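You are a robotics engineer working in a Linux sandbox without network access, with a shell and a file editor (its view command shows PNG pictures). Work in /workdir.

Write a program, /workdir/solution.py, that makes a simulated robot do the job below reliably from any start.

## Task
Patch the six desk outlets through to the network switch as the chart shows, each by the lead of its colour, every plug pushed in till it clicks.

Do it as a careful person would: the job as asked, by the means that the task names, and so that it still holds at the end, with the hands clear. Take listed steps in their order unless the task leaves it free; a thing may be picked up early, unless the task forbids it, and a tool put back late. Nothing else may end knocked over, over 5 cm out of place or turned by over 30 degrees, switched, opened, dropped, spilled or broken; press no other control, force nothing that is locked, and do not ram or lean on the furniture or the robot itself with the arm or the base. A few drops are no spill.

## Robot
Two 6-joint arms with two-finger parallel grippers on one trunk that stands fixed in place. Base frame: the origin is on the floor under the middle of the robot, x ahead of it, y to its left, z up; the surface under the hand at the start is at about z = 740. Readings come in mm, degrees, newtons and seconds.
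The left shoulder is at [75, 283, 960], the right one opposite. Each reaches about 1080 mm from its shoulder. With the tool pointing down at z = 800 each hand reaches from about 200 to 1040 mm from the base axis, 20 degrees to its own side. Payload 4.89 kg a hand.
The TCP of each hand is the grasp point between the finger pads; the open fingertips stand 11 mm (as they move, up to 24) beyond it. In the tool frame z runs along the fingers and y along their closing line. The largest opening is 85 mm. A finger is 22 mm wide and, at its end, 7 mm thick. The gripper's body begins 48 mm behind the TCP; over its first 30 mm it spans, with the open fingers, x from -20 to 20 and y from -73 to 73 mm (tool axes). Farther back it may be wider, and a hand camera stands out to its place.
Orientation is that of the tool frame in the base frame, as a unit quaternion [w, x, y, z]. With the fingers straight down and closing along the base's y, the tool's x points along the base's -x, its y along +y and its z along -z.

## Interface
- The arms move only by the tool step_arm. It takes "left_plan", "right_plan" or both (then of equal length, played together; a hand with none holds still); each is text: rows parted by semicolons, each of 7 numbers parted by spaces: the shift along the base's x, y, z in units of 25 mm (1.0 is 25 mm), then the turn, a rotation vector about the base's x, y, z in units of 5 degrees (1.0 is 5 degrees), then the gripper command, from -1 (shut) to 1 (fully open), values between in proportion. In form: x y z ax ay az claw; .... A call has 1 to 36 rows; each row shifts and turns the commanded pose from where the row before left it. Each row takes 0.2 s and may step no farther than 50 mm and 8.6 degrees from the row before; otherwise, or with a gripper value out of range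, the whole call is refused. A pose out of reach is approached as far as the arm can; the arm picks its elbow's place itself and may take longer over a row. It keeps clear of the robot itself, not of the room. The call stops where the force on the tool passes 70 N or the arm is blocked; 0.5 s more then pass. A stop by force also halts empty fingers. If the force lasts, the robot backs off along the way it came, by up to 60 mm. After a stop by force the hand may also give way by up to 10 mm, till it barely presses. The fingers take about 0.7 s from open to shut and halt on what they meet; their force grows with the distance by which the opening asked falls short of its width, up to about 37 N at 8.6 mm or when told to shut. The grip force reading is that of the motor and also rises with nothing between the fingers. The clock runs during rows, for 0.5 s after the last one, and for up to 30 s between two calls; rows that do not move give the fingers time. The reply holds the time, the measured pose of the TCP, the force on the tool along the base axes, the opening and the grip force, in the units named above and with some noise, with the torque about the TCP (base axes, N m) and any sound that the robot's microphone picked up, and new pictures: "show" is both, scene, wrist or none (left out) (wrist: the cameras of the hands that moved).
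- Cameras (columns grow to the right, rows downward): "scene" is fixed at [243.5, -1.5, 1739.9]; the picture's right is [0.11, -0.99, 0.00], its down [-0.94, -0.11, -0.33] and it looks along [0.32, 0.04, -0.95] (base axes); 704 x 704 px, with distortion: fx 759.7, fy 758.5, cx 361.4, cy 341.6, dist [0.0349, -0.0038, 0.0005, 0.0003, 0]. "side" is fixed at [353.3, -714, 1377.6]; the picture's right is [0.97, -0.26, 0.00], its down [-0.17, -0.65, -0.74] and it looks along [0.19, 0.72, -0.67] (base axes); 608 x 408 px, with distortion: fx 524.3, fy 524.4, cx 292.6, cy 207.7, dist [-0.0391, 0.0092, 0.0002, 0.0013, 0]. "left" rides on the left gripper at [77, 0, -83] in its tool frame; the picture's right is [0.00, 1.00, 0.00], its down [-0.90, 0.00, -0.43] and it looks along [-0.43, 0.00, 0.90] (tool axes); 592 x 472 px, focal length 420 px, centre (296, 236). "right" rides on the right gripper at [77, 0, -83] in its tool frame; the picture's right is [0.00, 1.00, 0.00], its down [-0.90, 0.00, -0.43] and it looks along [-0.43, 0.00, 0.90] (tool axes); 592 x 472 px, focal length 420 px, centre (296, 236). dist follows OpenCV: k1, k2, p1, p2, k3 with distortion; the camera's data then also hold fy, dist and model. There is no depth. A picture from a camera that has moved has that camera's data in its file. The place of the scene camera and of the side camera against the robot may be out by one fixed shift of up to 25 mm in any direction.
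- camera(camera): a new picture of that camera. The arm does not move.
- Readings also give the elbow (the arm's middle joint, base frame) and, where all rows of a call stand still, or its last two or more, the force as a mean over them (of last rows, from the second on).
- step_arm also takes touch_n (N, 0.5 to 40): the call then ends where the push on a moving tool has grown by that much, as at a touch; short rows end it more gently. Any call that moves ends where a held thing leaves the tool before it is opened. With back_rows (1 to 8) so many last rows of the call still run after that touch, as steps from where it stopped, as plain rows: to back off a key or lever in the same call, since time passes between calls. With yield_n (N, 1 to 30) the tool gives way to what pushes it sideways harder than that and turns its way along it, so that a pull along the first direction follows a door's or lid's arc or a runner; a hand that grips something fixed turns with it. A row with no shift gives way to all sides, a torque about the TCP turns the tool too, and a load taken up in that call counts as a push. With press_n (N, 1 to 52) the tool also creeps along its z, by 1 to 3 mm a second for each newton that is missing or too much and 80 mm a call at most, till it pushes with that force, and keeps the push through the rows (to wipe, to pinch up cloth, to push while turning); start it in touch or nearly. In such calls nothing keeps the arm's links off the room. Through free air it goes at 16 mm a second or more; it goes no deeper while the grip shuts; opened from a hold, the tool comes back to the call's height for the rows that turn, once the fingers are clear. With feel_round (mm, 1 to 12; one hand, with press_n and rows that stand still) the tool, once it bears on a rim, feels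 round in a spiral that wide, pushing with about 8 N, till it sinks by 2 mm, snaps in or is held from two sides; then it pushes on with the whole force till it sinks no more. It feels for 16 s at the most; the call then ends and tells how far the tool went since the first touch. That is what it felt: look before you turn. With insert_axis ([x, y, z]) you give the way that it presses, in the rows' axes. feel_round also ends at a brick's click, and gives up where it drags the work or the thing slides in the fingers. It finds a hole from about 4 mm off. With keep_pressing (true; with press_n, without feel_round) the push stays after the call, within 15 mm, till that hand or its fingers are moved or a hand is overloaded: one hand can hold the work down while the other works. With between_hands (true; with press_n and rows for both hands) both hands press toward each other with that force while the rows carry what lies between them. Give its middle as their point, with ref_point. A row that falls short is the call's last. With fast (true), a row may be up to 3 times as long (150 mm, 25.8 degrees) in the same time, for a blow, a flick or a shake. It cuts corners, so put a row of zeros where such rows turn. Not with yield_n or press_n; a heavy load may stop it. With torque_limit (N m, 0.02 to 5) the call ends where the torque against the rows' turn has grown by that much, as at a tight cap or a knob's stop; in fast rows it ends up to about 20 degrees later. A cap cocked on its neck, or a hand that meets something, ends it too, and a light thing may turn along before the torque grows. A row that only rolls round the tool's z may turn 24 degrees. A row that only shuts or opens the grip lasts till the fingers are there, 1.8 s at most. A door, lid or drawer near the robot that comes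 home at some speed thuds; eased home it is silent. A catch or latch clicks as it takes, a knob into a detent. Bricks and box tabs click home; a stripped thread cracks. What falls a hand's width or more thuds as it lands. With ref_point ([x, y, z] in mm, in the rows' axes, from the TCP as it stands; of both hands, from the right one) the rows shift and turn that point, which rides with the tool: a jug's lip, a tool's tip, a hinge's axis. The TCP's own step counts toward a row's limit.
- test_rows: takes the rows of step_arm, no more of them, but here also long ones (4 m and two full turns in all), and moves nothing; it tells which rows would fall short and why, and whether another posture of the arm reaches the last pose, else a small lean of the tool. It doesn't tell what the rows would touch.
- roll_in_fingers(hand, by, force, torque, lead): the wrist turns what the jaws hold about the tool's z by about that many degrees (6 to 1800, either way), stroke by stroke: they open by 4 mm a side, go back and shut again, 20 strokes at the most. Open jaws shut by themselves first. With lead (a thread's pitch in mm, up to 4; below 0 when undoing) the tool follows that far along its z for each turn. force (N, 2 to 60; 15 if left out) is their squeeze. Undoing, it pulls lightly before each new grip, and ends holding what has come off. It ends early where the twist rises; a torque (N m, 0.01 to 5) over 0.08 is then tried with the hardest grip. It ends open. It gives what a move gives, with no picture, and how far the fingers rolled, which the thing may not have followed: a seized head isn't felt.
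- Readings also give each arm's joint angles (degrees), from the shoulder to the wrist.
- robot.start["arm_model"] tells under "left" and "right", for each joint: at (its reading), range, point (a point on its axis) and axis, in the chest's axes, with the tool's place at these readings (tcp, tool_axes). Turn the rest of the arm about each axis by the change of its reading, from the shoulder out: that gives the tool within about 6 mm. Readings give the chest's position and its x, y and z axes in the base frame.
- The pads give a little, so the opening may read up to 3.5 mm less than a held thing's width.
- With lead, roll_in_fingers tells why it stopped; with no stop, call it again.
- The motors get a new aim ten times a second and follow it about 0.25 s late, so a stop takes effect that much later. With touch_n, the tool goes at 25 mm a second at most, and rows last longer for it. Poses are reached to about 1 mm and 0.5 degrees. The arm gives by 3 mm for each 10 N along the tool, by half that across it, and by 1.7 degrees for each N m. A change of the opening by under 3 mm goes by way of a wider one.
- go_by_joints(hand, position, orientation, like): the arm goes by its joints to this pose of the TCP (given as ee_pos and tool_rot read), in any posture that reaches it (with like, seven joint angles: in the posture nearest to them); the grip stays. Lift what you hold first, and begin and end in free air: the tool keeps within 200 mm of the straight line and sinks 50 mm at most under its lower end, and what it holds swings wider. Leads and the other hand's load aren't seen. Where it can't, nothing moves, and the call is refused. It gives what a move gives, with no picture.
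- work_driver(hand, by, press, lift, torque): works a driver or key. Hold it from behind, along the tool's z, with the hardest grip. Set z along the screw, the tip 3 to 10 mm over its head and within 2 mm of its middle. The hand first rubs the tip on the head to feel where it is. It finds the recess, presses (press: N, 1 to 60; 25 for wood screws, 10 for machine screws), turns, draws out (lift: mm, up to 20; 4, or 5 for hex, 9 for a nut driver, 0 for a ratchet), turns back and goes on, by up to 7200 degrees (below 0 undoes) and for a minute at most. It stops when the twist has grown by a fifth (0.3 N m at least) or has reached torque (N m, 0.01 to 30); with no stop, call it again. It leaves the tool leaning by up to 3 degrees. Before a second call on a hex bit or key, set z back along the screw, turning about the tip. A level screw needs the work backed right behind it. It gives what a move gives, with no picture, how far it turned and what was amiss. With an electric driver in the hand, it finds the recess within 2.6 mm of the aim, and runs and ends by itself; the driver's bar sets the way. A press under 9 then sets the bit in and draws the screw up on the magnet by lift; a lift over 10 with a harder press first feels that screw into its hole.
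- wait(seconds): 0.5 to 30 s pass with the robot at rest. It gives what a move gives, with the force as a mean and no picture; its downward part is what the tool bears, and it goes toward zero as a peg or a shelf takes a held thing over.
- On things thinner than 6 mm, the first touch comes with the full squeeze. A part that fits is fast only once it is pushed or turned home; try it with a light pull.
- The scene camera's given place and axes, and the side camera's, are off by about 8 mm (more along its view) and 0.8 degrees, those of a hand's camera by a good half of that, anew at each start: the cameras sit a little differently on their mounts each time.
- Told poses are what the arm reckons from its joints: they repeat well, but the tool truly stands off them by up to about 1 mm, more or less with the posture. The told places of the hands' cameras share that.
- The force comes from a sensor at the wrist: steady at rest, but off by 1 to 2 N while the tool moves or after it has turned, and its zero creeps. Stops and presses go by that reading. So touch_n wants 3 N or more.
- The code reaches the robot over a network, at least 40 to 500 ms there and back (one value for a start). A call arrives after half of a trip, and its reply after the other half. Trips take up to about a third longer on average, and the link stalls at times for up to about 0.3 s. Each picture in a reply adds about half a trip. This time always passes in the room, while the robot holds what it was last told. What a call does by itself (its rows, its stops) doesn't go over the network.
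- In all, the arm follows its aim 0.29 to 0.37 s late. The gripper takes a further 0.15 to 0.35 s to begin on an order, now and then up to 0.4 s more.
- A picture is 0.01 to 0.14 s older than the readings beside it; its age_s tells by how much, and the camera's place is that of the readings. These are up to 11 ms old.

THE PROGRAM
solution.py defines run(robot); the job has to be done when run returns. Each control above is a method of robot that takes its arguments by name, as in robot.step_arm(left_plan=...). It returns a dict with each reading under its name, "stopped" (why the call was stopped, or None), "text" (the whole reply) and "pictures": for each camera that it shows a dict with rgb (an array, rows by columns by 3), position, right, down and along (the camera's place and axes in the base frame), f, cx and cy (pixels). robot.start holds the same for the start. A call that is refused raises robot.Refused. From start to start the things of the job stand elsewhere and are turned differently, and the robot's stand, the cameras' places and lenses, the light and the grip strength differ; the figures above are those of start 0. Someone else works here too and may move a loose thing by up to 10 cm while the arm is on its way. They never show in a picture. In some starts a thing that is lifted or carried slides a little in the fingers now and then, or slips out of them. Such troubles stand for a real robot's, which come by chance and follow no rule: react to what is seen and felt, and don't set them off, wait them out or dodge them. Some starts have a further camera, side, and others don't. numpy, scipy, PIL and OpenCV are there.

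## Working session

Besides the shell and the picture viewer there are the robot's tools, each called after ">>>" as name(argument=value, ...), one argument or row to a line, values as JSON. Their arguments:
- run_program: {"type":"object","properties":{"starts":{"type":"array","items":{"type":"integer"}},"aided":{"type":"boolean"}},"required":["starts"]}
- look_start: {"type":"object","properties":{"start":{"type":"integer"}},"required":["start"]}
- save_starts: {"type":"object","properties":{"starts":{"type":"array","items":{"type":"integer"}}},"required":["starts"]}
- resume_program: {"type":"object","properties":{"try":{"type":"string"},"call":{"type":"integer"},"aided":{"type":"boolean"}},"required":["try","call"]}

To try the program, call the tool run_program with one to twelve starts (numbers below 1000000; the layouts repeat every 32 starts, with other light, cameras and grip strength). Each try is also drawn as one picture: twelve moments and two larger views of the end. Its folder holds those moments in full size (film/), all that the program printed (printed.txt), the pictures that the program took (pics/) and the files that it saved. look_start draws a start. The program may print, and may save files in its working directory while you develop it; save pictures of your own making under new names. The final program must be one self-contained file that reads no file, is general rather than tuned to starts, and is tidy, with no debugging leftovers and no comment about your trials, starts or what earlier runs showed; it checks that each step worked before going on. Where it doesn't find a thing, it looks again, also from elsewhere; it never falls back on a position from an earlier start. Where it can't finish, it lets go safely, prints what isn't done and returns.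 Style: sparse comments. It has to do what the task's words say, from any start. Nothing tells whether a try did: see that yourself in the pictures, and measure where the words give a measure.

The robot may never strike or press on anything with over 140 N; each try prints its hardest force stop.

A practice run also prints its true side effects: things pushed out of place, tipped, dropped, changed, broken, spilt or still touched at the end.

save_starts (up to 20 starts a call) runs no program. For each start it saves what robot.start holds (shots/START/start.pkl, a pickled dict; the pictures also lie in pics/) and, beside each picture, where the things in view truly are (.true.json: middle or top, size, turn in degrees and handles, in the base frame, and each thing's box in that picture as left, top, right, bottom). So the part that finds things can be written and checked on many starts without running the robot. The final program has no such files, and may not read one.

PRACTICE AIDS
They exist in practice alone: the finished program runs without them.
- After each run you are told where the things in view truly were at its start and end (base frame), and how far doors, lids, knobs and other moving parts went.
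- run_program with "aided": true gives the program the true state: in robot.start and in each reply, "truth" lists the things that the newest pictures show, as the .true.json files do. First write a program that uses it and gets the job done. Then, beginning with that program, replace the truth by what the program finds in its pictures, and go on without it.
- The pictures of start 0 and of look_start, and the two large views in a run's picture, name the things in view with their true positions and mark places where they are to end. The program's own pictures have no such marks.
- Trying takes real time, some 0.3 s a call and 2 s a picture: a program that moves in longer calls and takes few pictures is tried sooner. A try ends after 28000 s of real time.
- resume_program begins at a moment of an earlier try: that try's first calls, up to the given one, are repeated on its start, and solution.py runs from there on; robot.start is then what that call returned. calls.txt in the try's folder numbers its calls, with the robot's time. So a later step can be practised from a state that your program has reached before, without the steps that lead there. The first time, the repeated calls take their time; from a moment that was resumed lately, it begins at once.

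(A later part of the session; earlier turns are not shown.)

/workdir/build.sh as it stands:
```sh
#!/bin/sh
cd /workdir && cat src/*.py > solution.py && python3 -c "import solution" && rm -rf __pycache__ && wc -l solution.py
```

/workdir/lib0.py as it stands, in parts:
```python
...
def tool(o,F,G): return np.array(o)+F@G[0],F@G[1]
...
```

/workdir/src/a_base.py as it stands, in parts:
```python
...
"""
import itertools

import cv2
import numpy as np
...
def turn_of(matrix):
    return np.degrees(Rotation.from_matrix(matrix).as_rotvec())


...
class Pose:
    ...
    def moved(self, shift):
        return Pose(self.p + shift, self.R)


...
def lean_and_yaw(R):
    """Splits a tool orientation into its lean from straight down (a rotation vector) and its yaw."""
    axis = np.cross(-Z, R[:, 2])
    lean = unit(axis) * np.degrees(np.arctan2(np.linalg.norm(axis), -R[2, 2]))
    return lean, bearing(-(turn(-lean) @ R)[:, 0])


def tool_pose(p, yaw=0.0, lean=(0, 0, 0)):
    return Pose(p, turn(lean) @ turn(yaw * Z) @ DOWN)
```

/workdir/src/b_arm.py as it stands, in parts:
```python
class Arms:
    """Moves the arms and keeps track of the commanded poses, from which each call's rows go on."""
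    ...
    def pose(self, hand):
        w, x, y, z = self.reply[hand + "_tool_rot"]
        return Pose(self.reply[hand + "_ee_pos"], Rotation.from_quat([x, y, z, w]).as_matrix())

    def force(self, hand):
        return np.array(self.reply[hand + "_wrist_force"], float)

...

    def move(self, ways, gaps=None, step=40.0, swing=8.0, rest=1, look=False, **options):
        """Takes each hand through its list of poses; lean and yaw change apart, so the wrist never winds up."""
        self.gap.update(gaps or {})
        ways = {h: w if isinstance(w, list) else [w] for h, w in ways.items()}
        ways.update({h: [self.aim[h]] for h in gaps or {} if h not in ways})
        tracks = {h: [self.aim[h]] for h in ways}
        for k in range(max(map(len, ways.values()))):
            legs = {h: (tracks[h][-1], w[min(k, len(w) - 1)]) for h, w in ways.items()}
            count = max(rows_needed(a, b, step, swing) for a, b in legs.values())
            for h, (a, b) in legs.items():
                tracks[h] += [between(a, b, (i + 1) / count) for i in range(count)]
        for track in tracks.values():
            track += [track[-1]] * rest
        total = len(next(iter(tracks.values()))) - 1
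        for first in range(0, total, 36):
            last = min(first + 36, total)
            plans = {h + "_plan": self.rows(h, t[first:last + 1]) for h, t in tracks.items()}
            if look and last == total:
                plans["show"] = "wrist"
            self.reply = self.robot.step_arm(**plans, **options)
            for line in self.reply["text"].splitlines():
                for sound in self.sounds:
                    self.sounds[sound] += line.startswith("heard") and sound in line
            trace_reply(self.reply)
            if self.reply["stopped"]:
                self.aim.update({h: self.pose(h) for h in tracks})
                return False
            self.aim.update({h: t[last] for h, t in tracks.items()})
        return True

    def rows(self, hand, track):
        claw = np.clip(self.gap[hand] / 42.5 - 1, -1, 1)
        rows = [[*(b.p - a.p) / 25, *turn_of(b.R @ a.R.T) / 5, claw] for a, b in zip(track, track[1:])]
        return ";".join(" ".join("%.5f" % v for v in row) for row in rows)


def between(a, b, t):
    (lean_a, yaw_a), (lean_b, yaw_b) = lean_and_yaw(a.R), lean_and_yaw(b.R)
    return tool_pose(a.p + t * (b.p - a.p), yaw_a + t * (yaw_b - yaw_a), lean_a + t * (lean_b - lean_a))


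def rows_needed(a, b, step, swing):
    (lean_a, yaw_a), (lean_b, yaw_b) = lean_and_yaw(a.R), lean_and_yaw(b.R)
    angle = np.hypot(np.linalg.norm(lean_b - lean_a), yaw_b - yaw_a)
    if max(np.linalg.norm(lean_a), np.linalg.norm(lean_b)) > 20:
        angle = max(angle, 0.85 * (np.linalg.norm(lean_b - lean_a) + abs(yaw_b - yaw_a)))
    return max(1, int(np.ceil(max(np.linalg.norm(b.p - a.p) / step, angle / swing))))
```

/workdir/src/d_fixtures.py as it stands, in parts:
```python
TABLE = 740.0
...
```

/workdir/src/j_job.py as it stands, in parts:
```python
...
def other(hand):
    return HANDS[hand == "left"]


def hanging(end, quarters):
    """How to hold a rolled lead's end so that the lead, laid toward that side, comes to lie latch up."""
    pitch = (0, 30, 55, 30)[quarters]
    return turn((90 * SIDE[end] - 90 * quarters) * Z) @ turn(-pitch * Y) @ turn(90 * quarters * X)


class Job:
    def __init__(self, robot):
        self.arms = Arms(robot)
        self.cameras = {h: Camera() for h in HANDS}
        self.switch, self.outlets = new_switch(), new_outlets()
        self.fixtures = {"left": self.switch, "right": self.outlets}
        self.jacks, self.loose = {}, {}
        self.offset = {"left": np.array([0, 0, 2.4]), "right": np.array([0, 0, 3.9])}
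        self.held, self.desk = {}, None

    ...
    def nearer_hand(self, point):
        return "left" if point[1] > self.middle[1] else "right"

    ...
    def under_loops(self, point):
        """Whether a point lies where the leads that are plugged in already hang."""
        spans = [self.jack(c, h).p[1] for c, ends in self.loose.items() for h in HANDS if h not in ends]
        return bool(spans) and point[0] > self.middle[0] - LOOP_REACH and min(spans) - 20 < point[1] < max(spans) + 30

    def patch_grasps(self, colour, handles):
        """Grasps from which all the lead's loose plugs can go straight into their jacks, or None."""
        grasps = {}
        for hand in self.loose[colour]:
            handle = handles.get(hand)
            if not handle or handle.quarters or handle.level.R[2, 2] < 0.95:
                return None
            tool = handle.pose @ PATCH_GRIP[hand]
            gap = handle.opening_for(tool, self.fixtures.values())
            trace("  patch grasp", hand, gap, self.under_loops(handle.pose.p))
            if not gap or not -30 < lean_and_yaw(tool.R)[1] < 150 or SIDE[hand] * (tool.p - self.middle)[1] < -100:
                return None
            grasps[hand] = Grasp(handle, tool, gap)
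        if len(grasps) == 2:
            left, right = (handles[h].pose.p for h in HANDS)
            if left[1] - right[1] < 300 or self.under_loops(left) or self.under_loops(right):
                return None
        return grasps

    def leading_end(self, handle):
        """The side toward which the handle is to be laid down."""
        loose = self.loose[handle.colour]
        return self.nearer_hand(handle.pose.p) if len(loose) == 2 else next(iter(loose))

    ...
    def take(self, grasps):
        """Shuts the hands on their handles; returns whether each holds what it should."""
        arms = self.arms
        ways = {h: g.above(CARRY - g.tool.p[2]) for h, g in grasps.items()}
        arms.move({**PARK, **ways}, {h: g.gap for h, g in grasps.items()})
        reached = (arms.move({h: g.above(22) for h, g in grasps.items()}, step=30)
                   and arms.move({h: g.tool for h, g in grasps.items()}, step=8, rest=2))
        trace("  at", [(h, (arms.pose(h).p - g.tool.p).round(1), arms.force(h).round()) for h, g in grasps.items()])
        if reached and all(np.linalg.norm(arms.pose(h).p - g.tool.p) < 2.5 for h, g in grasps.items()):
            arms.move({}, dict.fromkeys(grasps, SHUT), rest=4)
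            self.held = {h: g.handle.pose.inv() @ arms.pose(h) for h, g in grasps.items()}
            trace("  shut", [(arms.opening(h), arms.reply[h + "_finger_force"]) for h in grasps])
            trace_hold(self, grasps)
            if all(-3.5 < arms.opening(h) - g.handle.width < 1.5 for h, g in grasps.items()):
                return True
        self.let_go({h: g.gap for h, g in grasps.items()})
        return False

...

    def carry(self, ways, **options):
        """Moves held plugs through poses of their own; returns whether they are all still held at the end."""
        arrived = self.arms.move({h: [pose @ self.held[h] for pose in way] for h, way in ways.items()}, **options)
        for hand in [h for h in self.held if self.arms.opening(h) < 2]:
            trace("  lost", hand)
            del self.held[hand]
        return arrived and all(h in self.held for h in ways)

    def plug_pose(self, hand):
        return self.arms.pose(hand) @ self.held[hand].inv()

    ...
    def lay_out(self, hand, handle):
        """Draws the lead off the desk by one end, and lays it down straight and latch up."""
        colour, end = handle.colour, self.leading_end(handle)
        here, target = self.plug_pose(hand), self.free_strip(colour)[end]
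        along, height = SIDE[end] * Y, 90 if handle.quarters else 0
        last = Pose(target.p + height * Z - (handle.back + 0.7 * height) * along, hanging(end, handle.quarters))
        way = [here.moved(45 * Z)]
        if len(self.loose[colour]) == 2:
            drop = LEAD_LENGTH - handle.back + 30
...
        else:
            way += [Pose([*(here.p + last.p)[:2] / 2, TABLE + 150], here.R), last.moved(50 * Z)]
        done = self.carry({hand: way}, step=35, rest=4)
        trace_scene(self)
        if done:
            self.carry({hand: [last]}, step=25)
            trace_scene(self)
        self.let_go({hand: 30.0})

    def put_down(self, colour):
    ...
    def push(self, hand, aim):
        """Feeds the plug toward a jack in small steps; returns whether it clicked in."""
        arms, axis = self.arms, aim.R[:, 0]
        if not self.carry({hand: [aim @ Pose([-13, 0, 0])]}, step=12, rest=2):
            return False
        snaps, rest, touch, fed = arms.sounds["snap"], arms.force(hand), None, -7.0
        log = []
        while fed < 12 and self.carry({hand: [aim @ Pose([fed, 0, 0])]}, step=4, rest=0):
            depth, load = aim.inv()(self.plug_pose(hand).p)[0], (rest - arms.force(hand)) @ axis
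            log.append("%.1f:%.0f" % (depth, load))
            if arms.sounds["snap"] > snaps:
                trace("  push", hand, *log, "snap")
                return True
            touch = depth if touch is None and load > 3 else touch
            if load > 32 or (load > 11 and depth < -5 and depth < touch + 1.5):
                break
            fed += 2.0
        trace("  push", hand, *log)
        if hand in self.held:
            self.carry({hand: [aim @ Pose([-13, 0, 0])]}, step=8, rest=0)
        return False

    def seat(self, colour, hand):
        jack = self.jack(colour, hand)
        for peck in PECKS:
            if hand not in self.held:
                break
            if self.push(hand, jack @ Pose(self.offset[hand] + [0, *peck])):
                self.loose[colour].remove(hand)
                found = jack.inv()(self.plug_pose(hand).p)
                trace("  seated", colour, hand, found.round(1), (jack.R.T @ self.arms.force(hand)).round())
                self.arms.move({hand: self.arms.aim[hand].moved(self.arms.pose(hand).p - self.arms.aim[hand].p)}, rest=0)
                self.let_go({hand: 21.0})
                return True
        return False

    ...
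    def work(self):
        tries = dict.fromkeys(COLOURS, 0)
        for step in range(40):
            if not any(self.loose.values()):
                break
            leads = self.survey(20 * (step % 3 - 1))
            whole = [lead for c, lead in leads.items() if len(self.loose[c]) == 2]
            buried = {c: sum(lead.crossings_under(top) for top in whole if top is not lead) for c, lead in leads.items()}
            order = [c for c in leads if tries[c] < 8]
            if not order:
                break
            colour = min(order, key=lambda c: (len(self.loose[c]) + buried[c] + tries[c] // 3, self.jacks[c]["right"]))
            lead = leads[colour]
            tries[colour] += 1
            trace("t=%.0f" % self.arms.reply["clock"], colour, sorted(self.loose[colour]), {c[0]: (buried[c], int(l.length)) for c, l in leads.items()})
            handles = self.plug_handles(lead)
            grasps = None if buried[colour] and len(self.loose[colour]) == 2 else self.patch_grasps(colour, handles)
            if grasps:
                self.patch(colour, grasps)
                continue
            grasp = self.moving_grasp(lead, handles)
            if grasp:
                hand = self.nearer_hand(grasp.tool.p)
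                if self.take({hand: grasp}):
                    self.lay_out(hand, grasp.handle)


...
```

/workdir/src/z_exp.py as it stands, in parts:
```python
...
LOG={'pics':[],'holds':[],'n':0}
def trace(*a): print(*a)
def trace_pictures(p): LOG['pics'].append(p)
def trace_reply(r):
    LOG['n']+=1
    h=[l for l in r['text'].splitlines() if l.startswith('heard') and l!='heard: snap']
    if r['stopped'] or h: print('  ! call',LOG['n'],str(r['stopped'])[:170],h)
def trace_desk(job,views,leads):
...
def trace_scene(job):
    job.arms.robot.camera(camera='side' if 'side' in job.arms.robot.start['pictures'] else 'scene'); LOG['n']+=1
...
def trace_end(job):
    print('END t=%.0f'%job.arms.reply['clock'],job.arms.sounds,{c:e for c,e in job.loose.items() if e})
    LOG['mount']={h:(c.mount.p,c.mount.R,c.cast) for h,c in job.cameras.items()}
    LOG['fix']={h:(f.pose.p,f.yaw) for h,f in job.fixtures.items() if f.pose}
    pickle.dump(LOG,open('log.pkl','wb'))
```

```bash
cd /workdir; head -24 runs/010_start0/printed.txt | cut -c1-200; echo; head -40 runs/010_start19/printed.txt | cut -c1-200; sed -n 8,22p runs/010_start0/calls.txt | cut -c1-200
```

```text
gauge [704.7 124.1 785.6  -0.1  -2.1  -3.3  -4.6  -0.2   0.1  -0. ] 39
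gauge [ 734.7 -185.   779.5    0.     1.     3.1    1.5   -0.3   -0.1   -0.2] 30
t=30 red ['left', 'right'] {'r': (0, 546), 'o': (0, 542), 'y': (0, 548), 'g': (0, 544), 'b': (np.int64(0), 538), 'p': (np.int64(1), 548)}
  fit red [ 676.8 -349.   745.5  -91.     2.2    1.5] [15, 102, 68, 98]
  patch grasp right 27.7 False
  moving grasp [ 677. -349.  745.] 0.0 0 0 27.7
  at [('right', array([-0.2,  0.1,  0.5]), array([ 3., -2., -3.]))]
  shut [(13.7, 37.2)]
t=79 red ['left', 'right'] {'r': (0, 544), 'o': (0, 542), 'y': (0, 544), 'g': (0, 540), 'b': (np.int64(0), 534), 'p': (np.int64(1), 546)}
  fit red [405.4  94.5 745.3  85.3   0.1   2.2] [12, 89, 60, 86]
  moving grasp [406.  94. 745.] 0.0 0 0 27.7
  at [('left', array([-0.5, -0.4, -0.9]), array([-3., -0.,  4.]))]
  shut [(13.7, 37.0)]
  ! call 35 stopped in row 34 (left hand): the force on the tool passed its limit at 70 N (the readings are from after the stop); the commanded pose is now the measured one []
t=126 red ['left', 'right'] {'r': (0, 538), 'o': (0, 542), 'y': (0, 542), 'g': (0, 540), 'b': (np.int64(0), 534), 'p': (np.int64(1), 544)}
  fit red [366.6 445.3 744.5  90.5   0.7   3.1] [26, 103, 71, 99]
  moving grasp [367. 445. 745.] 0.0 0 0 27.7
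  at [('left', array([-0. ,  1.2, -0.4]), array([-3.,  0.,  4.]))]
  shut [(13.7, 36.3)]
  ! call 51 stopped in row 34 (left hand): the force on the tool passed its limit at 70 N (the readings are from after the stop); the commanded pose is now the measured one []
t=176 yellow ['left', 'right'] {'r': (0, 548), 'o': (0, 540), 'y': (0, 542), 'g': (0, 540), 'b': (np.int64(0), 534), 'p': (np.int64(1), 544)}
  fit yellow [457.7 193.8 745.4  88.5   0.4   3. ] [12, 91, 61, 88]
  moving grasp [458. 194. 745.] 0.0 0 0 27.7
  at [('left', array([-1.1,  1.5,  0.5]), array([-3.,  1.,  4.]))]

gauge [754.3 174.6 786.1  -0.    2.4   0.4   6.5   0.1  -0.    0.4] 39
gauge [ 784.4 -135.   780.     0.     0.5   -5.1   -4.5   -0.3    0.7   -0.3] 30
t=33 yellow ['left', 'right'] {'r': (np.int64(1), 544), 'o': (0, 542), 'y': (0, 542), 'g': (0, 546), 'b': (np.int64(0), 542), 'p': (0, 542)}
  fit yellow [543.6 365.7 744.5  90.9  -1.4  -1.1] [24, 114, 72, 117]
  fit yellow [ 547.2 -177.   744.8  -89.3    1.5    1.4] [15, 107, 71, 104]
  patch grasp left 27.7 False
  patch grasp right 27.7 False
  at [('left', array([-0.3, -0.7, -0.4]), array([2., 1., 4.])), ('right', array([0.3, 0.2, 0. ]), array([-2.,  4.,  4.]))]
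  shut [(13.6, 39.9), (13.6, 40.2)]
  push left -8.3:2 -7.3:6 -6.6:10 -5.4:13 -2.7:12 snap
  seated yellow left [-2.7 -0.1  0.9] [-13.   4.   2.]
  push right -7.7:-0 -7.5:3 -7.4:5 -7.2:9 -7.1:12
  push right -7.8:0 -7.4:4 -7.4:6 -7.4:10 -7.3:14
  push right -8.2:1 -6.7:3 -5.9:4 -5.4:8 -5.3:9 -4.3:11 -3.7:14 -3.3:17 0.1:15 snap
  seated yellow right [0.1 0.5 1.6] [-13.   1.  -0.]
t=119 green ['left', 'right'] {'r': (np.int64(1), 546), 'o': (0, 544), 'g': (0, 548), 'b': (np.int64(0), 542), 'p': (0, 542)}
  fit green [727.2 240.5 745.1  81.9   0.3  -1. ] [17, 89, 63, 93]
  fit green [ 641.8 -296.   745.2  -99.7    2.3    1.4] [14, 105, 68, 103]
  patch grasp left None True
  moving grasp [ 642. -296.  745.] 0.0 0 0 27.7
  at [('right', array([ 1. , -0.7,  0.3]), array([-1.,  5.,  3.]))]
  shut [(13.6, 40.0)]
t=171 green ['left', 'right'] {'r': (np.int64(1), 540), 'o': (0, 536), 'g': (0, 522), 'b': (np.int64(0), 540), 'p': (0, 538)}
  fit green [508.2  22.1 744.8  86.3  -0.4  -1.3] [15, 90, 60, 95]
  patch grasp left 27.7 False
  moving grasp [508.  22. 745.] 0.0 0 0 27.7
  at [('right', array([  -0.8, -277. ,    3.3]), array([-4.,  4., 18.]))]
t=201 red ['left', 'right'] {'r': (np.int64(0), 538), 'o': (0, 546), 'g': (0, 522), 'b': (np.int64(0), 534), 'p': (0, 434)}
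  fit red [618.  230.8 744.9  86.5  -1.3  -1.1] [16, 95, 65, 99]
  patch grasp left None True
  moving grasp [618. 231. 745.] 0.0 5.2000000000000455 0 27.7
  at [('left', array([ 1.5, -0.9, -0.3]), array([3., 1., 3.]))]
  shut [(13.6, 39.8)]
t=254 red ['left', 'right'] {'r': (0, 364), 'o': (0, 234), 'g': (0, 374), 'b': (0, 534), 'p': (0, 202)}
  moving grasp [422. 443. 745.] 50.0 0 0 25
  ! call 101 stopped in row 7 (left hand): the force on the tool passed its limit at 70 N (the readings are from after the stop); the commanded pose is now the measured one []
  at [('left', array([ -0.6, 199.3,  40.7]), array([ 1., -0.,  8.]))]
t=282 red ['left', 'right'] {'r': (0, 546), 'o': (0, 536), 'g': (0, 522), 'b': (0, 536), 'p': (0, 538)}
  fit red [420.6 483.6 744.5  91.4   0.3   2.5] [27, 105, 74, 100]
  patch grasp left 27.7 False
8 26.9 s step_arm
9 29.8 s step_arm
10 38.0 s step_arm
11 40.3 s step_arm
12 42.7 s step_arm
13 44.8 s step_arm
14 46.5 s step_arm
15 48.9 s step_arm
16 50.3 s step_arm
17 58.5 s step_arm
18 59.4 s step_arm
19 59.5 s camera
20 67.3 s step_arm
21 67.4 s camera
22 70.1 s step_arm
```

```bash
cd /workdir && cat src/a_base.py src/b_arm.py > solution.py && cat >> solution.py <<'E'

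def trace_reply(r): pass
def short(r): return [l[:330] for l in r['text'].splitlines() if not l.startswith(('left_','right_','chest','clock'))]
def run(robot):
    np.set_printoptions(precision=1,suppress=True)
    a=Arms(robot)
    a.move({'left':tool_pose([480,540,1090]),'right':tool_pose([420,-330,1090])})
    def test(h,ways):
        tr=[a.aim[h]]+ways
        r=robot.test_rows(**{h+'_plan':a.rows(h,tr)})
        return r
    r=test('right',[tool_pose([400,-330,1310],-90),tool_pose([400,280,1310],-90)]); print(list(r.keys()),r['text'][:900])
    for x in (290,350,450):
        for yaw,lean in ((-90,(0,0,0)),(90,(0,0,0)),(90,(-55,0,0)),(0,(0,30,0)),(0,(0,-30,0))):
            r=test('right',[tool_pose([x,-330,1090],yaw/2),tool_pose([x,-330,1330],yaw,lean)]+[tool_pose([x,-330+60*k,1330-55*k],yaw,lean) for k in (2,4,6,8,10)])
            print(x,yaw,lean,r['text'][:170].replace('\n',' '))
    a.move({'right':[tool_pose([400,-330,1330],90),tool_pose([400,280,1330],90)]}); print(a.pose('right').p,a.reply['stopped'],short(a.reply))
    a.move({'right':a.aim['right'].moved(-100*Z)}); print(a.pose('right').p,short(a.reply))
E
```

```text
(no output)
```

>>> run_program(
  starts=[0],
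)

```text
start 0: the program ran to its end; ended at 12 s after 19 calls; force stops 0; side effects: none; picture: runs/011_start0/film.png
truly, at the start (base frame, mm): patch lead middle [685.0, -78.0, 743.0]; patch plug middle [693.0, 187.0, 745.0], turned 178.0 degrees; patch plug middle [677.0, -343.0, 745.0], turned -2.0 degrees; patch lead middle [447.0, -78.0, 743.0]; patch plug middle [458.0, 187.0, 745.0], turned 178.0 degrees; patch plug middle [439.0, -342.0, 745.0], turned -2.0 degrees; patch lead middle [671.0, 7.0, 743.0]; patch plug middle [681.0, 272.0, 745.0], turned 178.0 degrees; patch plug middle [662.0, -258.0, 745.0], turned -2.0 degrees; patch lead middle [565.0, 20.0, 744.0]; patch plug middle [596.0, 278.0, 745.0], turned 179.0 degrees; patch plug middle [450.0, -207.0, 750.0], turned -47.0 degrees; patch lead middle [608.0, -57.0, 743.0]; patch plug middle [621.0, 208.0, 745.0], turned 176.0 degrees; patch plug middle [588.0, -321.0, 745.0], turned -4.0 degrees; patch lead middle [527.0, -34.0, 743.0]
truly, at the end (base frame, mm): patch lead middle [685.0, -78.0, 743.0]; patch plug middle [693.0, 187.0, 745.0], turned 178.0 degrees; patch plug middle [677.0, -343.0, 745.0], turned -2.0 degrees; patch lead middle [447.0, -78.0, 743.0]; patch plug middle [458.0, 187.0, 745.0], turned 178.0 degrees; patch plug middle [439.0, -342.0, 745.0], turned -2.0 degrees; patch lead middle [671.0, 7.0, 743.0]; patch plug middle [681.0, 272.0, 745.0], turned 178.0 degrees; patch plug middle [662.0, -258.0, 745.0], turned -2.0 degrees; patch lead middle [565.0, 20.0, 744.0]; patch plug middle [596.0, 278.0, 745.0], turned 179.0 degrees; patch plug middle [450.0, -207.0, 750.0], turned -47.0 degrees; patch lead middle [608.0, -57.0, 743.0];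 patch plug middle [621.0, 208.0, 745.0], turned 176.0 degrees; patch plug middle [588.0, -321.0, 745.0], turned -4.0 degrees; patch lead middle [527.0, -34.0, 743.0]
['stopped', 'text', 'right hand would fall short', 'pictures'] right hand would fall short: row 2 (row 2: joint 3 at its end (1 is at the shoulder); short by 112.0 mm and 0.0 degrees; no clear posture reaches the last pose from here)
290 -90 (0, 0, 0) every row is in reach
290 90 (0, 0, 0) every row is in reach
290 90 (-55, 0, 0) right hand would fall short: row 7 (row 7: joint 3 at its end (1 is at the shoulder); short by 42.0 mm and 0.0 degrees; no clear posture reaches the last pose from here; 
290 0 (0, 30, 0) every row is in reach
290 0 (0, -30, 0) right hand would fall short: row 7 (row 7: the arm would meet the other arm; short by 109.0 mm and 0.0 degrees; no clear posture reaches the last pose from here; it does 
350 -90 (0, 0, 0) every row is in reach
350 90 (0, 0, 0) every row is in reach
350 90 (-55, 0, 0) right hand would fall short: row 7 (row 7: joint 3 at its end (1 is at the shoulder); short by 69.0 mm and 0.0 degrees; no clear posture reaches the last pose from here; 
350 0 (0, 30, 0) every row is in reach
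350 0 (0, -30, 0) right hand would fall short: row 7 (row 7: the arm would meet the other arm; short by 65.0 mm and 0.0 degrees; no clear posture reaches the last pose from here; it does w
450 -90 (0, 0, 0) every row is in reach
450 90 (0, 0, 0) every row is in reach
450 90 (-55, 0, 0) right hand would fall short: row 7 (row 7: joint 3 at its end (1 is at the shoulder); short by 128.0 mm and 0.0 degrees; no clear posture reaches the last pose from here)
450 0 (0, 30, 0) every row is in reach
450 0 (0, -30, 0) every row is in reach
[ 398.7  145.9 1327.5] None ['right hand out of reach, approached as far as the arm can: row 25 (row 25: joint 3 at its end (1 is at the shoulder); short by 20.0 mm and 0.0 degrees)', "right joints allow a turn about the tool's z of: [210.0, -130.0]"]
[ 398.   144.9 1228.6] ["right joints allow a turn about the tool's z of: [210.0, -130.0]"]
```

```bash
cd /workdir; cat runs/011_start0/printed.txt | head -8 | cut -c1-1200
```

```text
['stopped', 'text', 'right hand would fall short', 'pictures'] right hand would fall short: row 2 (row 2: joint 3 at its end (1 is at the shoulder); short by 112.0 mm and 0.0 degrees; no clear posture reaches the last pose from here)
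290 -90 (0, 0, 0) every row is in reach
290 90 (0, 0, 0) every row is in reach
290 90 (-55, 0, 0) right hand would fall short: row 7 (row 7: joint 3 at its end (1 is at the shoulder); short by 42.0 mm and 0.0 degrees; no clear posture reaches the last pose from here; 
290 0 (0, 30, 0) every row is in reach
290 0 (0, -30, 0) right hand would fall short: row 7 (row 7: the arm would meet the other arm; short by 109.0 mm and 0.0 degrees; no clear posture reaches the last pose from here; it does 
350 -90 (0, 0, 0) every row is in reach
350 90 (0, 0, 0) every row is in reach
```

```bash
cd /workdir && python3 - <<'E'
s=open('src/a_base.py').read()
s=s.replace("import itertools\n","import itertools\nimport re\n")
open('src/a_base.py','w').write(s)
s=open('src/b_arm.py').read()
a=s.index("    def move"); b=s.index("    def rows(")
s=s[:a]+'''    def move(self, ways, gaps=None, step=40.0, rest=1, look=False):
        """Takes each hand through its list of poses, as far as they are in reach; returns whether it got there."""
        self.gap.update(gaps or {})
        ways = {h: w if isinstance(w, list) else [w] for h, w in ways.items()}
        ways.update({h: [self.aim[h]] for h in gaps or {} if h not in ways})
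        track = [{h: self.aim[h] for h in ways}]
        for k in range(max(map(len, ways.values()))):
            legs = {h: (track[-1][h], w[min(k, len(w) - 1)]) for h, w in ways.items()}
            count = max(rows_needed(a, b, step) for a, b in legs.values())
            track += [{h: between(a, b, (i + 1) / count) for h, (a, b) in legs.items()} for i in range(count)]
        track += [track[-1]] * rest
        for first in range(0, len(track) - 1, 36):
            part = track[first:first + 37]
            reach = self.in_reach(part)
            if not self.play(part[:reach] + part[reach - 1:reach] * (reach < len(part)), look and part[-1] is track[-1]
                             and first + 37 >= len(track)) or reach < len(part):
                return False
        return True

    def in_reach(self, track):
        """How many of a track's poses the arms can follow."""
        if all(np.linalg.norm(track[0][h].p - poses[h].p) < 60 for poses in track for h in poses):
            return len(track)
        text = self.robot.test_rows(**self.plans(track))["text"]
        trace_test(text)
        return min(map(int, re.findall(r"fall short: rows? (\\d+)", text)), default=len(track))

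    def play(self, track, look):
        self.reply = self.robot.step_arm(**self.plans(track), show="wrist" if look else "none")
        for sound in self.sounds:
            self.sounds[sound] += len(re.findall("heard:.*" + sound, self.reply["text"]))
        trace_reply(self.reply)
        astray = self.reply["stopped"] or "out of reach" in self.reply["text"]
        self.aim.update({h: self.pose(h) for h in track[-1]} if astray else track[-1])
        return not astray

    def plans(self, track):
        plans = {}
        for hand in track[0]:
            claw = np.clip(self.gap[hand] / 42.5 - 1, -1, 1)
            rows = [[*(b[hand].p - a[hand].p) / 25, *turn_of(b[hand].R @ a[hand].R.T) / 5, claw]
                    for a, b in zip(track, track[1:])]
            plans[hand + "_plan"] = ";".join(" ".join("%.5f" % v for v in row) for row in rows)
        return plans


def between(a, b, t):
    """Lean and yaw change apart, so that the wrist never winds up."""
'''+s[s.index("    (lean_a, yaw_a), (lean_b, yaw_b) = lean_and_yaw(a.R), lean_and_yaw(b.R)\n    return tool_pose"):]
s=s.replace("def rows_needed(a, b, step, swing):","def rows_needed(a, b, step):").replace("angle / swing","angle / 8")
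s=s.replace('''            if not self.play(part[:reach] + part[reach - 1:reach] * (reach < len(part)), look and part[-1] is track[-1]
                             and first + 37 >= len(track)) or reach < len(part):
                return False
''','''            if reach < len(part):
                self.play(part[:reach] + [part[reach - 1]], False)
                return False
            if not self.play(part, look and first + 37 >= len(track)):
                return False
''')
open('src/b_arm.py','w').write(s)

s=open('src/j_job.py').read()
s=s.replace('"left": np.array([0, 0, 2.4]), "right": np.array([0, 0, 3.9])','"left": np.array([0, 0, 1.0]), "right": np.array([0, 0, 1.6])')
s=s.replace("(0, 30, 55, 30)","(0, 30, 45, 30)")
s=s.replace("return self.nearer_hand(handle.pose.p) if len(loose) == 2","return other(self.nearer_hand(handle.pose.p)) if len(loose) == 2")
s=s.replace('''            way += [here.moved([last.p[0] - here.p[0], 0, 70]), Pose([last.p[0], here.p[1] / 2, TABLE + drop], last.R),
                    Pose([*(last.p - (drop - height + 30) * along)[:2], TABLE + drop], last.R)]
''','''            way += [here.moved([last.p[0] - here.p[0], 0, 70]),
                    Pose([*(last.p - (drop - height + 30) * along)[:2], TABLE + drop], last.R)]
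''')
s=s.replace('''        done = self.carry({hand: way}, step=35, rest=4)
        trace_scene(self)
        if done:
            self.carry({hand: [last]}, step=25)
            trace_scene(self)
''','''        self.carry({hand: way}, step=35, rest=4)
        trace_scene(self)
        if hand in self.held and not self.carry({hand: [last]}, step=25) and hand in self.held:
            stuck = self.plug_pose(hand)
            self.carry({hand: [Pose([*stuck.p[:2], last.p[2]], stuck.R)]}, step=25)
        trace_scene(self)
''')
s=s.replace('''    def carry(self, ways, **options):''','''    def carry(self, ways, step, rest=1):''').replace("for h, way in ways.items()}, **options)","for h, way in ways.items()}, None, step, rest)")
s=s.replace("arms.force(hand), None, -7.0","arms.force(hand), None, -6.0").replace("fed += 2.0","fed += 2.5")
s=s.replace("if load > 32 or (load > 11 and depth < -5 and depth < touch + 1.5):","if load > 32 or (load > (11 if depth < -6.2 else 19) and depth < touch + 1.2):")
s=s.replace('''                trace("  seated"''','''                self.offset[hand][1:] = (self.offset[hand] + found)[1:] / 2
                trace("  seated"''')
s=s.replace('''            if not any(self.loose.values()):
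                break
''','''            if not any(self.loose.values()):
                break
            trace_limit(self, step)
''')
s=s.replace('''{c[0]: (buried[c], int(l.length)) for c, l in leads.items()})''','''" ".join("%s%d/%d" % (c[0], buried[c], l.length) for c, l in leads.items()))''')
s=s.replace('''trace("  at", [(h, (arms.pose(h).p - g.tool.p).round(1), arms.force(h).round()) for h, g in grasps.items()])''','''trace("  at", *[(arms.pose(h).p - g.tool.p).round(1) for h, g in grasps.items()])''')
s=s.replace('''            trace("  patch grasp", hand, gap, self.under_loops(handle.pose.p))
''','''            trace_if(gap != 27.7 or self.under_loops(handle.pose.p), "  patch grasp", hand, gap, self.under_loops(handle.pose.p))
''')
open('src/j_job.py','w').write(s)

s=open('src/z_exp.py').read()
s=s.replace("def trace(*a): print(*a)\n",'''TXT=[]
def trace(*a): TXT.append(' '.join(map(str,a))); open('trace.txt','w').write('\\n'.join(TXT)+'\\n')
def trace_if(c,*a):
    if c: trace(*a)
def trace_test(t):
    LOG['n']+=1
    if 'short' in t: trace('  ! test',LOG['n'],t[:150])
def trace_limit(job,step):
    trace('--- call',LOG['n'])
    if job.arms.reply['clock']>LIMIT: trace_end(job); raise SystemExit
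LIMIT=750
''')
s=s.replace("if r['stopped'] or h: print(","if r['stopped'] or h or 'out of reach' in r['text']: trace(")
s=s.replace("    print('END","    trace('END")
s=s.replace("    LOG['mount']","    print(TXT[-1])\n    LOG['mount']")
s=s.replace("raise SystemExit","raise Limit")
s+='''class Limit(Exception): pass
run_=run
def run(robot):
    try: run_(robot)
    except Limit: pass
'''
open('src/z_exp.py','w').write(s)
E
./build.sh; sed -n 1,80p src/b_arm.py | tail -25; grep -n "heard" runs/010_start19/printed.txt | head -3
```

```text
1176 solution.py
        self.aim.update({h: self.pose(h) for h in track[-1]} if astray else track[-1])
        return not astray

    def plans(self, track):
        plans = {}
        for hand in track[0]:
            claw = np.clip(self.gap[hand] / 42.5 - 1, -1, 1)
            rows = [[*(b[hand].p - a[hand].p) / 25, *turn_of(b[hand].R @ a[hand].R.T) / 5, claw]
                    for a, b in zip(track, track[1:])]
            plans[hand + "_plan"] = ";".join(" ".join("%.5f" % v for v in row) for row in rows)
        return plans


def between(a, b, t):
    """Lean and yaw change apart, so that the wrist never winds up."""
    (lean_a, yaw_a), (lean_b, yaw_b) = lean_and_yaw(a.R), lean_and_yaw(b.R)
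    return tool_pose(a.p + t * (b.p - a.p), yaw_a + t * (yaw_b - yaw_a), lean_a + t * (lean_b - lean_a))


def rows_needed(a, b, step):
    (lean_a, yaw_a), (lean_b, yaw_b) = lean_and_yaw(a.R), lean_and_yaw(b.R)
    angle = np.hypot(np.linalg.norm(lean_b - lean_a), yaw_b - yaw_a)
    if max(np.linalg.norm(lean_a), np.linalg.norm(lean_b)) > 20:
        angle = max(angle, 0.85 * (np.linalg.norm(lean_b - lean_a) + abs(yaw_b - yaw_a)))
    return max(1, int(np.ceil(max(np.linalg.norm(b.p - a.p) / step, angle / 8))))
102:  ! call 278 None ['heard: thud']
```

>>> run_program(
  starts=[0,19,15],
)

```text
start 0: the program ran to its end; ended at 771 s after 438 calls; force stops 0; side effects: none; picture: runs/012_start0/film.png
truly, at the start (base frame, mm): patch lead middle [685.0, -78.0, 743.0]; patch plug middle [693.0, 187.0, 745.0], turned 178.0 degrees; patch plug middle [677.0, -343.0, 745.0], turned -2.0 degrees; patch lead middle [447.0, -78.0, 743.0]; patch plug middle [458.0, 187.0, 745.0], turned 178.0 degrees; patch plug middle [439.0, -342.0, 745.0], turned -2.0 degrees; patch lead middle [671.0, 7.0, 743.0]; patch plug middle [681.0, 272.0, 745.0], turned 178.0 degrees; patch plug middle [662.0, -258.0, 745.0], turned -2.0 degrees; patch lead middle [565.0, 20.0, 744.0]; patch plug middle [596.0, 278.0, 745.0], turned 179.0 degrees; patch plug middle [450.0, -207.0, 750.0], turned -47.0 degrees; patch lead middle [608.0, -57.0, 743.0]; patch plug middle [621.0, 208.0, 745.0], turned 176.0 degrees; patch plug middle [588.0, -321.0, 745.0], turned -4.0 degrees; patch lead middle [527.0, -34.0, 743.0]
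truly, at the end (base frame, mm): patch lead middle [357.0, -36.0, 743.0]; patch plug middle [338.0, -301.0, 745.0], turned -4.0 degrees; patch plug middle [369.0, 229.0, 746.0], turned 179.0 degrees; patch lead middle [446.0, -77.0, 743.0]; patch plug middle [458.0, 188.0, 745.0], turned 178.0 degrees; patch plug middle [423.0, -341.0, 745.0], turned -11.0 degrees; patch lead middle [669.0, 6.0, 743.0]; patch plug middle [680.0, 271.0, 745.0], turned 179.0 degrees; patch plug middle [637.0, -257.0, 745.0], turned -16.0 degrees; patch lead middle [565.0, 20.0, 744.0]; patch plug middle [596.0, 278.0, 745.0], turned 179.0 degrees; patch plug middle [450.0, -207.0, 750.0], turned -47.0 degrees; patch lead middle [607.0, -57.0, 743.0]; patch plug middle [621.0, 207.0, 745.0], turned 176.0 degrees; patch plug middle [588.0, -322.0, 745.0], turned -3.0 degrees; patch lead middle [527.0, -34.0, 743.0]
END t=771 {'snap': 0, 'pop': 0} {'red': {'left', 'right'}, 'orange': {'left', 'right'}, 'yellow': {'left', 'right'}, 'green': {'left', 'right'}, 'blue': {'left', 'right'}, 'purple': {'left', 'right'}}

start 19: the program ran to its end; ended at 840 s after 473 calls; force stops 1, the hardest at 70 N; side effects: none; picture: runs/012_start19/film.png
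truly, at the start (base frame, mm): patch lead middle [594.0, -40.0, 743.0]; patch plug middle [618.0, 225.0, 745.0], turned 176.0 degrees; patch plug middle [561.0, -303.0, 745.0], turned -7.0 degrees; patch lead middle [545.0, 94.0, 743.0]; patch plug middle [544.0, 359.0, 745.0], turned -180.0 degrees; patch plug middle [547.0, -171.0, 745.0], turned 0.0 degrees; patch lead middle [685.0, -28.0, 743.0]; patch plug middle [726.0, 234.0, 745.0], turned 172.0 degrees; patch plug middle [643.0, -290.0, 745.0], turned -10.0 degrees; patch lead middle [587.0, 32.0, 745.0]; patch plug middle [581.0, 296.0, 745.0], turned 0.0 degrees; patch plug middle [596.0, -233.0, 745.0], turned -180.0 degrees; patch lead middle [726.0, 87.0, 743.0]; patch plug middle [743.0, 352.0, 745.0], turned 176.0 degrees; patch plug middle [709.0, -177.0, 745.0], turned -4.0 degrees; patch lead middle [639.0, 86.0, 743.0]
truly, at the end (base frame, mm): patch lead middle [685.0, 84.0, 800.0]; patch plug middle [783.0, -47.0, 788.0], turned -90.0 degrees; patch plug middle [747.0, 214.0, 788.0], turned 90.0 degrees; patch lead middle [696.0, 91.0, 765.0]; patch plug middle [746.0, 266.0, 787.0], turned 91.0 degrees; patch plug middle [783.0, -83.0, 787.0], turned -89.0 degrees; patch lead middle [468.0, 14.0, 743.0]; patch plug middle [479.0, 279.0, 745.0], turned 179.0 degrees; patch lead middle [315.0, -45.0, 743.0]; patch plug middle [305.0, -310.0, 746.0], turned -3.0 degrees; patch plug middle [319.0, 220.0, 745.0], turned -179.0 degrees; patch lead middle [686.0, -53.0, 790.0]; patch plug middle [747.0, 84.0, 787.0], turned 90.0 degrees; patch plug middle [783.0, -188.0, 787.0], turned -90.0 degrees; patch lead middle [717.0, -25.0, 804.0]; patch plug middle [784.0, -223.0, 787.0], turned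 -89.0 degrees
END t=840 {'snap': 8, 'pop': 0} {'green': {'right', 'left'}, 'blue': {'right', 'left'}}

start 15: the program ran to its end; ended at 759 s after 459 calls; force stops 0; side effects: none; picture: runs/012_start15/film.png
truly, at the start (base frame, mm): patch lead middle [670.0, 29.0, 746.0]; patch plug middle [692.0, 294.0, 747.0], turned 53.0 degrees; patch plug middle [651.0, -236.0, 747.0], turned -97.0 degrees; patch lead middle [402.0, 4.0, 743.0]; patch plug middle [447.0, 266.0, 745.0], turned 170.0 degrees; patch plug middle [358.0, -257.0, 745.0], turned -10.0 degrees; patch lead middle [667.0, 75.0, 745.0]; patch plug middle [645.0, 337.0, 745.0], turned -173.0 degrees; patch plug middle [666.0, -189.0, 745.0], turned -3.0 degrees; patch lead middle [673.0, 131.0, 745.0]; patch plug middle [658.0, 394.0, 745.0], turned -177.0 degrees; patch plug middle [699.0, -132.0, 745.0], turned 8.0 degrees; patch lead middle [603.0, 87.0, 743.0]; patch plug middle [580.0, 352.0, 745.0], turned -175.0 degrees; patch plug middle [625.0, -176.0, 745.0], turned 5.0 degrees; patch lead middle [479.0, 100.0, 743.0]
truly, at the end (base frame, mm): patch lead middle [663.0, 30.0, 743.0]; patch plug middle [681.0, 294.0, 745.0], turned -179.0 degrees; patch plug middle [639.0, -235.0, 745.0], turned -6.0 degrees; patch lead middle [656.0, 151.0, 788.0]; patch plug middle [697.0, 316.0, 787.0], turned 91.0 degrees; patch plug middle [733.0, -32.0, 787.0], turned -90.0 degrees; patch lead middle [507.0, 173.0, 746.0]; patch plug middle [632.0, 322.0, 746.0], turned 97.0 degrees; patch plug middle [609.0, -13.0, 745.0], turned 56.0 degrees; patch lead middle [383.0, 77.0, 743.0]; patch plug middle [385.0, -188.0, 746.0], turned -2.0 degrees; patch plug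 middle [381.0, 342.0, 745.0], turned -180.0 degrees; patch lead middle [632.0, -3.0, 792.0]; patch plug middle [697.0, 134.0, 787.0], turned 91.0 degrees; patch plug middle [733.0, -137.0, 787.0], turned -89.0 degrees; patch lead middle [478.0, 100.0, 743.0]
END t=759 {'snap': 4, 'pop': 0} {'red': {'left', 'right'}, 'green': {'left', 'right'}, 'blue': {'left', 'right'}, 'purple': {'left', 'right'}}
```

```bash
cd /workdir; cat runs/012_start0/trace.txt | cut -c1-170
```

```text
gauge [704.7 124.1 785.7  -0.1  -2.1  -3.1  -4.7  -0.1   0.1  -0. ] 39
gauge [ 734.6 -185.   779.7    0.     1.2    3.4    1.3   -0.2   -0.2   -0.2] 30
--- call 11
t=30 red ['left', 'right'] r0/546 o0/544 y0/548 g0/544 b0/538 p1/548
  fit red [ 677.2 -349.   745.2  -91.1    1.7    1.4] [14, 99, 64, 96]
  moving grasp [ 677. -349.  745.] 0.0 0 0 27.7
  at [-1.1  1.  -0.2]
  shut [(13.7, 36.9)]
--- call 36
t=79 red ['left', 'right'] r0/548 o0/544 y0/546 g0/544 b0/538 p1/548
  fit red [369.4 235.2 745.2  89.7   1.1   1.8] [11, 89, 56, 85]
  fit red [ 337.7 -307.   745.1  -94.     0.6   -0.2] [12, 93, 65, 97]
  at [-1.4 -0.5 -0.1] [-1.1  2.5 -0.9]
--- call 52
t=107 red ['left', 'right'] r0/546 o0/544 y0/546 g0/544 b0/540 p1/548
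  fit red [369.5 235.3 745.3  89.4   0.5   1.6] [11, 89, 57, 85]
  fit red [ 337.5 -307.1  745.5  -94.     0.4   -0.7] [12, 94, 65, 98]
  at [-2.3 -1.7 -1. ] [-2.3  3.2 -1. ]
--- call 68
t=135 yellow ['left', 'right'] r0/546 o0/544 y0/546 g0/544 b0/538 p1/546
  fit yellow [457.8 193.6 745.3  88.3   0.5   2.8] [11, 93, 62, 89]
  fit yellow [ 421.7 -347.5  744.9 -101.5   -0.1   -1. ] [14, 96, 69, 100]
  at [-1.7 -1.7 -0.9] [-1.9  3.6 -1.4]
--- call 84
t=163 yellow ['left', 'right'] r0/548 o0/546 y0/546 g0/546 b0/538 p1/548
  fit yellow [457.7 193.7 745.2  88.2   0.1   2.7] [11, 92, 61, 89]
  fit yellow [ 421.6 -347.4  745.2 -101.6    0.1   -0.8] [14, 97, 69, 102]
  at [-2.5 -1.2 -0.9] [-1.9  4.5 -1.3]
--- call 100
t=190 yellow ['left', 'right'] r0/548 o0/544 y0/546 g0/546 b0/542 p1/548
  fit yellow [457.7 193.8 744.8  88.3   0.1   2.9] [13, 93, 63, 90]
  fit yellow [ 421.8 -347.6  745.7 -101.6    0.1   -1. ] [13, 95, 69, 100]
  at [-1.6 -1.2 -1.1] [-2.7  4.3 -1.2]
--- call 116
t=219 green ['left', 'right'] r0/546 o0/546 y0/546 g0/544 b0/538 p1/546
  fit green [681.7 277.8 745.1  87.8   0.4  -1.6] [11, 91, 62, 95]
  fit green [ 662.2 -264.8  745.5  -91.3    1.7    1.6] [18, 107, 71, 100]
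  at [-1.1 -0.1 -1. ] [-3.1  5.2 -1.5]
--- call 132
t=247 green ['left', 'right'] r0/546 o0/544 y0/546 g0/544 b0/538 p1/548
  fit green [681.8 277.9 744.9  88.    0.3  -1.3] [10, 91, 61, 96]
  fit green [ 662.2 -264.8  745.5  -91.4    1.9    1.3] [13, 103, 67, 99]
  at [-1.6  0.4 -0.9] [-3.4  6.3 -1.5]
--- call 148
t=275 green ['left', 'right'] r0/548 o0/544 y0/546 g0/546 b0/540 p1/548
  fit green [681.8 277.7 744.6  88.2   0.2  -0.7] [11, 89, 62, 94]
  fit green [ 662.3 -264.8  745.2  -91.2    2.2    1.6] [14, 104, 68, 98]
  at [-1.4  0.3 -1.1] [-3.   6.  -1.4]
--- call 164
t=303 blue ['left', 'right'] r0/546 o0/544 y0/546 g0/544 b0/538 p1/546
  fit blue [596.7 284.5 744.9  89.1  -0.6  -1.5] [15, 107, 76, 112]
  fit blue [ 445.9 -211.   749.5 -136.     3.1   -1. ] [24, 113, 92, 119]
  at [-0.8  0.9 -1.1] [-2.6  6.4 -2.3]
--- call 180
t=331 blue ['left', 'right'] r0/548 o0/546 y0/546 g0/544 b0/538 p1/548
  fit blue [596.7 284.4 745.2  89.   -0.5  -1.3] [16, 110, 80, 116]
  fit blue [ 445.9 -210.9  749.8 -136.2    3.1   -0.6] [22, 112, 90, 117]
  at [-0.1  0.8 -1.2] [-2.   5.7 -2.2]
--- call 196
t=359 blue ['left', 'right'] r0/548 o0/544 y0/544 g0/546 b0/540 p1/548
  fit blue [596.9 284.3 745.2  88.7  -0.3  -2.2] [17, 109, 81, 114]
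  fit blue [ 445.8 -210.9  749.2 -136.5    2.7   -1.7] [24, 115, 93, 120]
  at [ 0.3  0.4 -1.1] [-2.9  5.5 -2.4]
--- call 212
t=386 orange ['left', 'right'] r0/546 o0/544 y0/546 g0/544 b0/538 p1/546
  fit orange [621.7 213.6 745.6  85.8  -0.9  -1. ] [13, 96, 66, 99]
  fit orange [ 588.  -327.9  745.4  -92.1    2.     1.7] [16, 112, 74, 108]
  at [-0.7 -0.  -1.1] [-1.4  6.1 -1.5]
--- call 228
t=414 orange ['left', 'right'] r0/548 o0/544 y0/546 g0/544 b0/538 p1/548
  fit orange [621.8 213.5 745.2  85.7  -1.2  -1.1] [14, 97, 68, 100]
  fit orange [ 587.9 -328.1  745.3  -91.9    1.3    2.6] [17, 111, 73, 107]
  at [-0.8  0.3 -1.1] [-1.   6.1 -1.5]
--- call 244
t=442 orange ['left', 'right'] r0/548 o0/544 y0/546 g0/548 b0/540 p1/548
  fit orange [621.7 213.5 745.8  85.7  -0.2  -0.8] [13, 97, 67, 100]
  fit orange [ 588.2 -328.   745.7  -91.9    1.9    2. ] [16, 112, 74, 108]
  at [-0.2  0.1 -1. ] [-1.1  5.5 -1.4]
--- call 260
t=469 red ['left', 'right'] r0/546 o0/546 y0/546 g0/544 b0/538 p1/546
  fit red [369.4 235.6 745.   89.4   0.6   1.8] [10, 87, 56, 83]
  fit red [ 337.6 -307.2  745.2  -93.8    0.4   -0.2] [13, 98, 68, 102]
  at [-0.3  0.2 -0.9] [-1.9  5.7 -1.4]
--- call 276
t=497 red ['left', 'right'] r0/548 o0/544 y0/546 g0/544 b0/538 p1/548
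  fit red [369.6 235.4 744.5  89.4   0.8   1.4] [12, 88, 57, 83]
  fit red [ 337.5 -307.1  745.4  -94.     0.3   -0.4] [12, 94, 65, 97]
  at [-0.7  0.4 -1. ] [-2.8  5.5 -1.5]
--- call 292
t=525 red ['left', 'right'] r0/546 o0/544 y0/548 g0/548 b0/540 p1/548
  fit red [369.2 235.3 744.8  89.5   0.6   2. ] [11, 90, 58, 86]
  fit red [ 337.7 -307.4  745.8  -93.8    0.3   -0.4] [13, 96, 67, 99]
  at [-1.1  1.3 -1. ] [-2.3  6.4 -1.3]
--- call 308
t=552 yellow ['left', 'right'] r0/546 o0/546 y0/546 g0/544 b0/538 p1/546
  fit yellow [457.8 193.7 745.1  88.4   0.1   2.6] [13, 99, 67, 95]
  fit yellow [ 422.1 -347.3  745.3 -100.7    0.2   -0.8] [14, 98, 69, 103]
  at [-1.3  0.9 -1.6] [-2.7  6.5 -1.5]
--- call 324
t=581 yellow ['left', 'right'] r0/548 o0/544 y0/546 g0/546 b0/538 p1/548
  fit yellow [457.7 193.8 744.7  88.1  -1.    2.6] [15, 97, 66, 93]
  fit yellow [ 422.1 -347.2  745.4 -100.7    0.2   -0.7] [12, 94, 67, 99]
  at [-2.4  1.5 -1.2] [-2.8  6.3 -1.5]
--- call 340
t=608 yellow ['left', 'right'] r0/548 o0/544 y0/546 g0/546 b0/540 p1/548
  fit yellow [457.6 194.1 744.5  88.1  -0.8   2.2] [19, 97, 67, 94]
  fit yellow [ 422.1 -347.3  745.8 -100.7    0.4   -0.9] [14, 97, 70, 102]
  at [-3.1  2.9 -0.9] [-4.7  7.3 -1.3]
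--- call 356
t=636 green ['left', 'right'] r0/546 o0/544 y0/546 g0/544 b0/538 p1/546
  fit green [681.7 277.7 744.8  88.1  -0.6  -0.9] [13, 96, 67, 101]
  fit green [ 662.3 -264.8  745.7  -91.4    1.7    1.1] [13, 104, 66, 98]
  at [-3.   2.7 -1. ] [-3.8  7.3 -1.7]
--- call 372
t=664 green ['left', 'right'] r0/548 o0/544 y0/546 g0/544 b0/538 p1/550
  fit green [681.8 277.8 745.5  88.1  -0.5  -1.7] [14, 99, 70, 104]
  fit green [ 662.2 -264.9  745.9  -91.4    1.6    1.5] [15, 106, 69, 100]
  at [-2.9  3.  -1. ] [-4.2  7.  -1.6]
  ! call 388 stopped in row 3 (left hand): the held thing left the tool; the commanded pose is now the measured one []
--- call 388
t=691 green ['left', 'right'] r0/546 o0/544 y0/546 g0/546 b0/540 p1/548
  fit green [681.5 277.8 745.2  88.1   0.6  -0.9] [12, 91, 63, 96]
  fit green [ 662.3 -264.6  744.6  -91.5    1.5    1.6] [13, 105, 68, 101]
  at [-1.1  0.7  1.4] [0.  1.2 1.6]
  ! call 402 stopped in row 4 (right hand): the held thing left the tool; the commanded pose is now the measured one []
  shut [(13.7, 36.3), (0.0, 29.9)]
--- call 406
t=723 blue ['left', 'right'] r0/546 o0/544 y0/546 g0/544 b0/538 p1/544
  fit blue [596.5 284.3 745.1  88.8  -0.5  -2.1] [16, 111, 80, 115]
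  fit blue [ 445.8 -211.   749.2 -136.1    3.5   -1.3] [24, 111, 91, 116]
  at [-0.4 -0.2 -0.7] [0.7 2.5 3.5]
--- call 422
t=751 blue ['left', 'right'] r0/548 o0/544 y0/546 g0/544 b0/538 p1/546
  fit blue [596.3 284.3 745.4  89.1  -0.2  -1.4] [14, 107, 76, 111]
  fit blue [ 445.7 -210.7  749.1 -136.8    2.8   -3.1] [23, 114, 91, 116]
  at [-0.1  1.1 -0.7] [0.1 2.1 3.6]
--- call 438
END t=771 {'snap': 0, 'pop': 0} {'red': {'left', 'right'}, 'orange': {'left', 'right'}, 'yellow': {'left', 'right'}, 'green': {'left', 'right'}, 'blue': {'left', 'right'}
```

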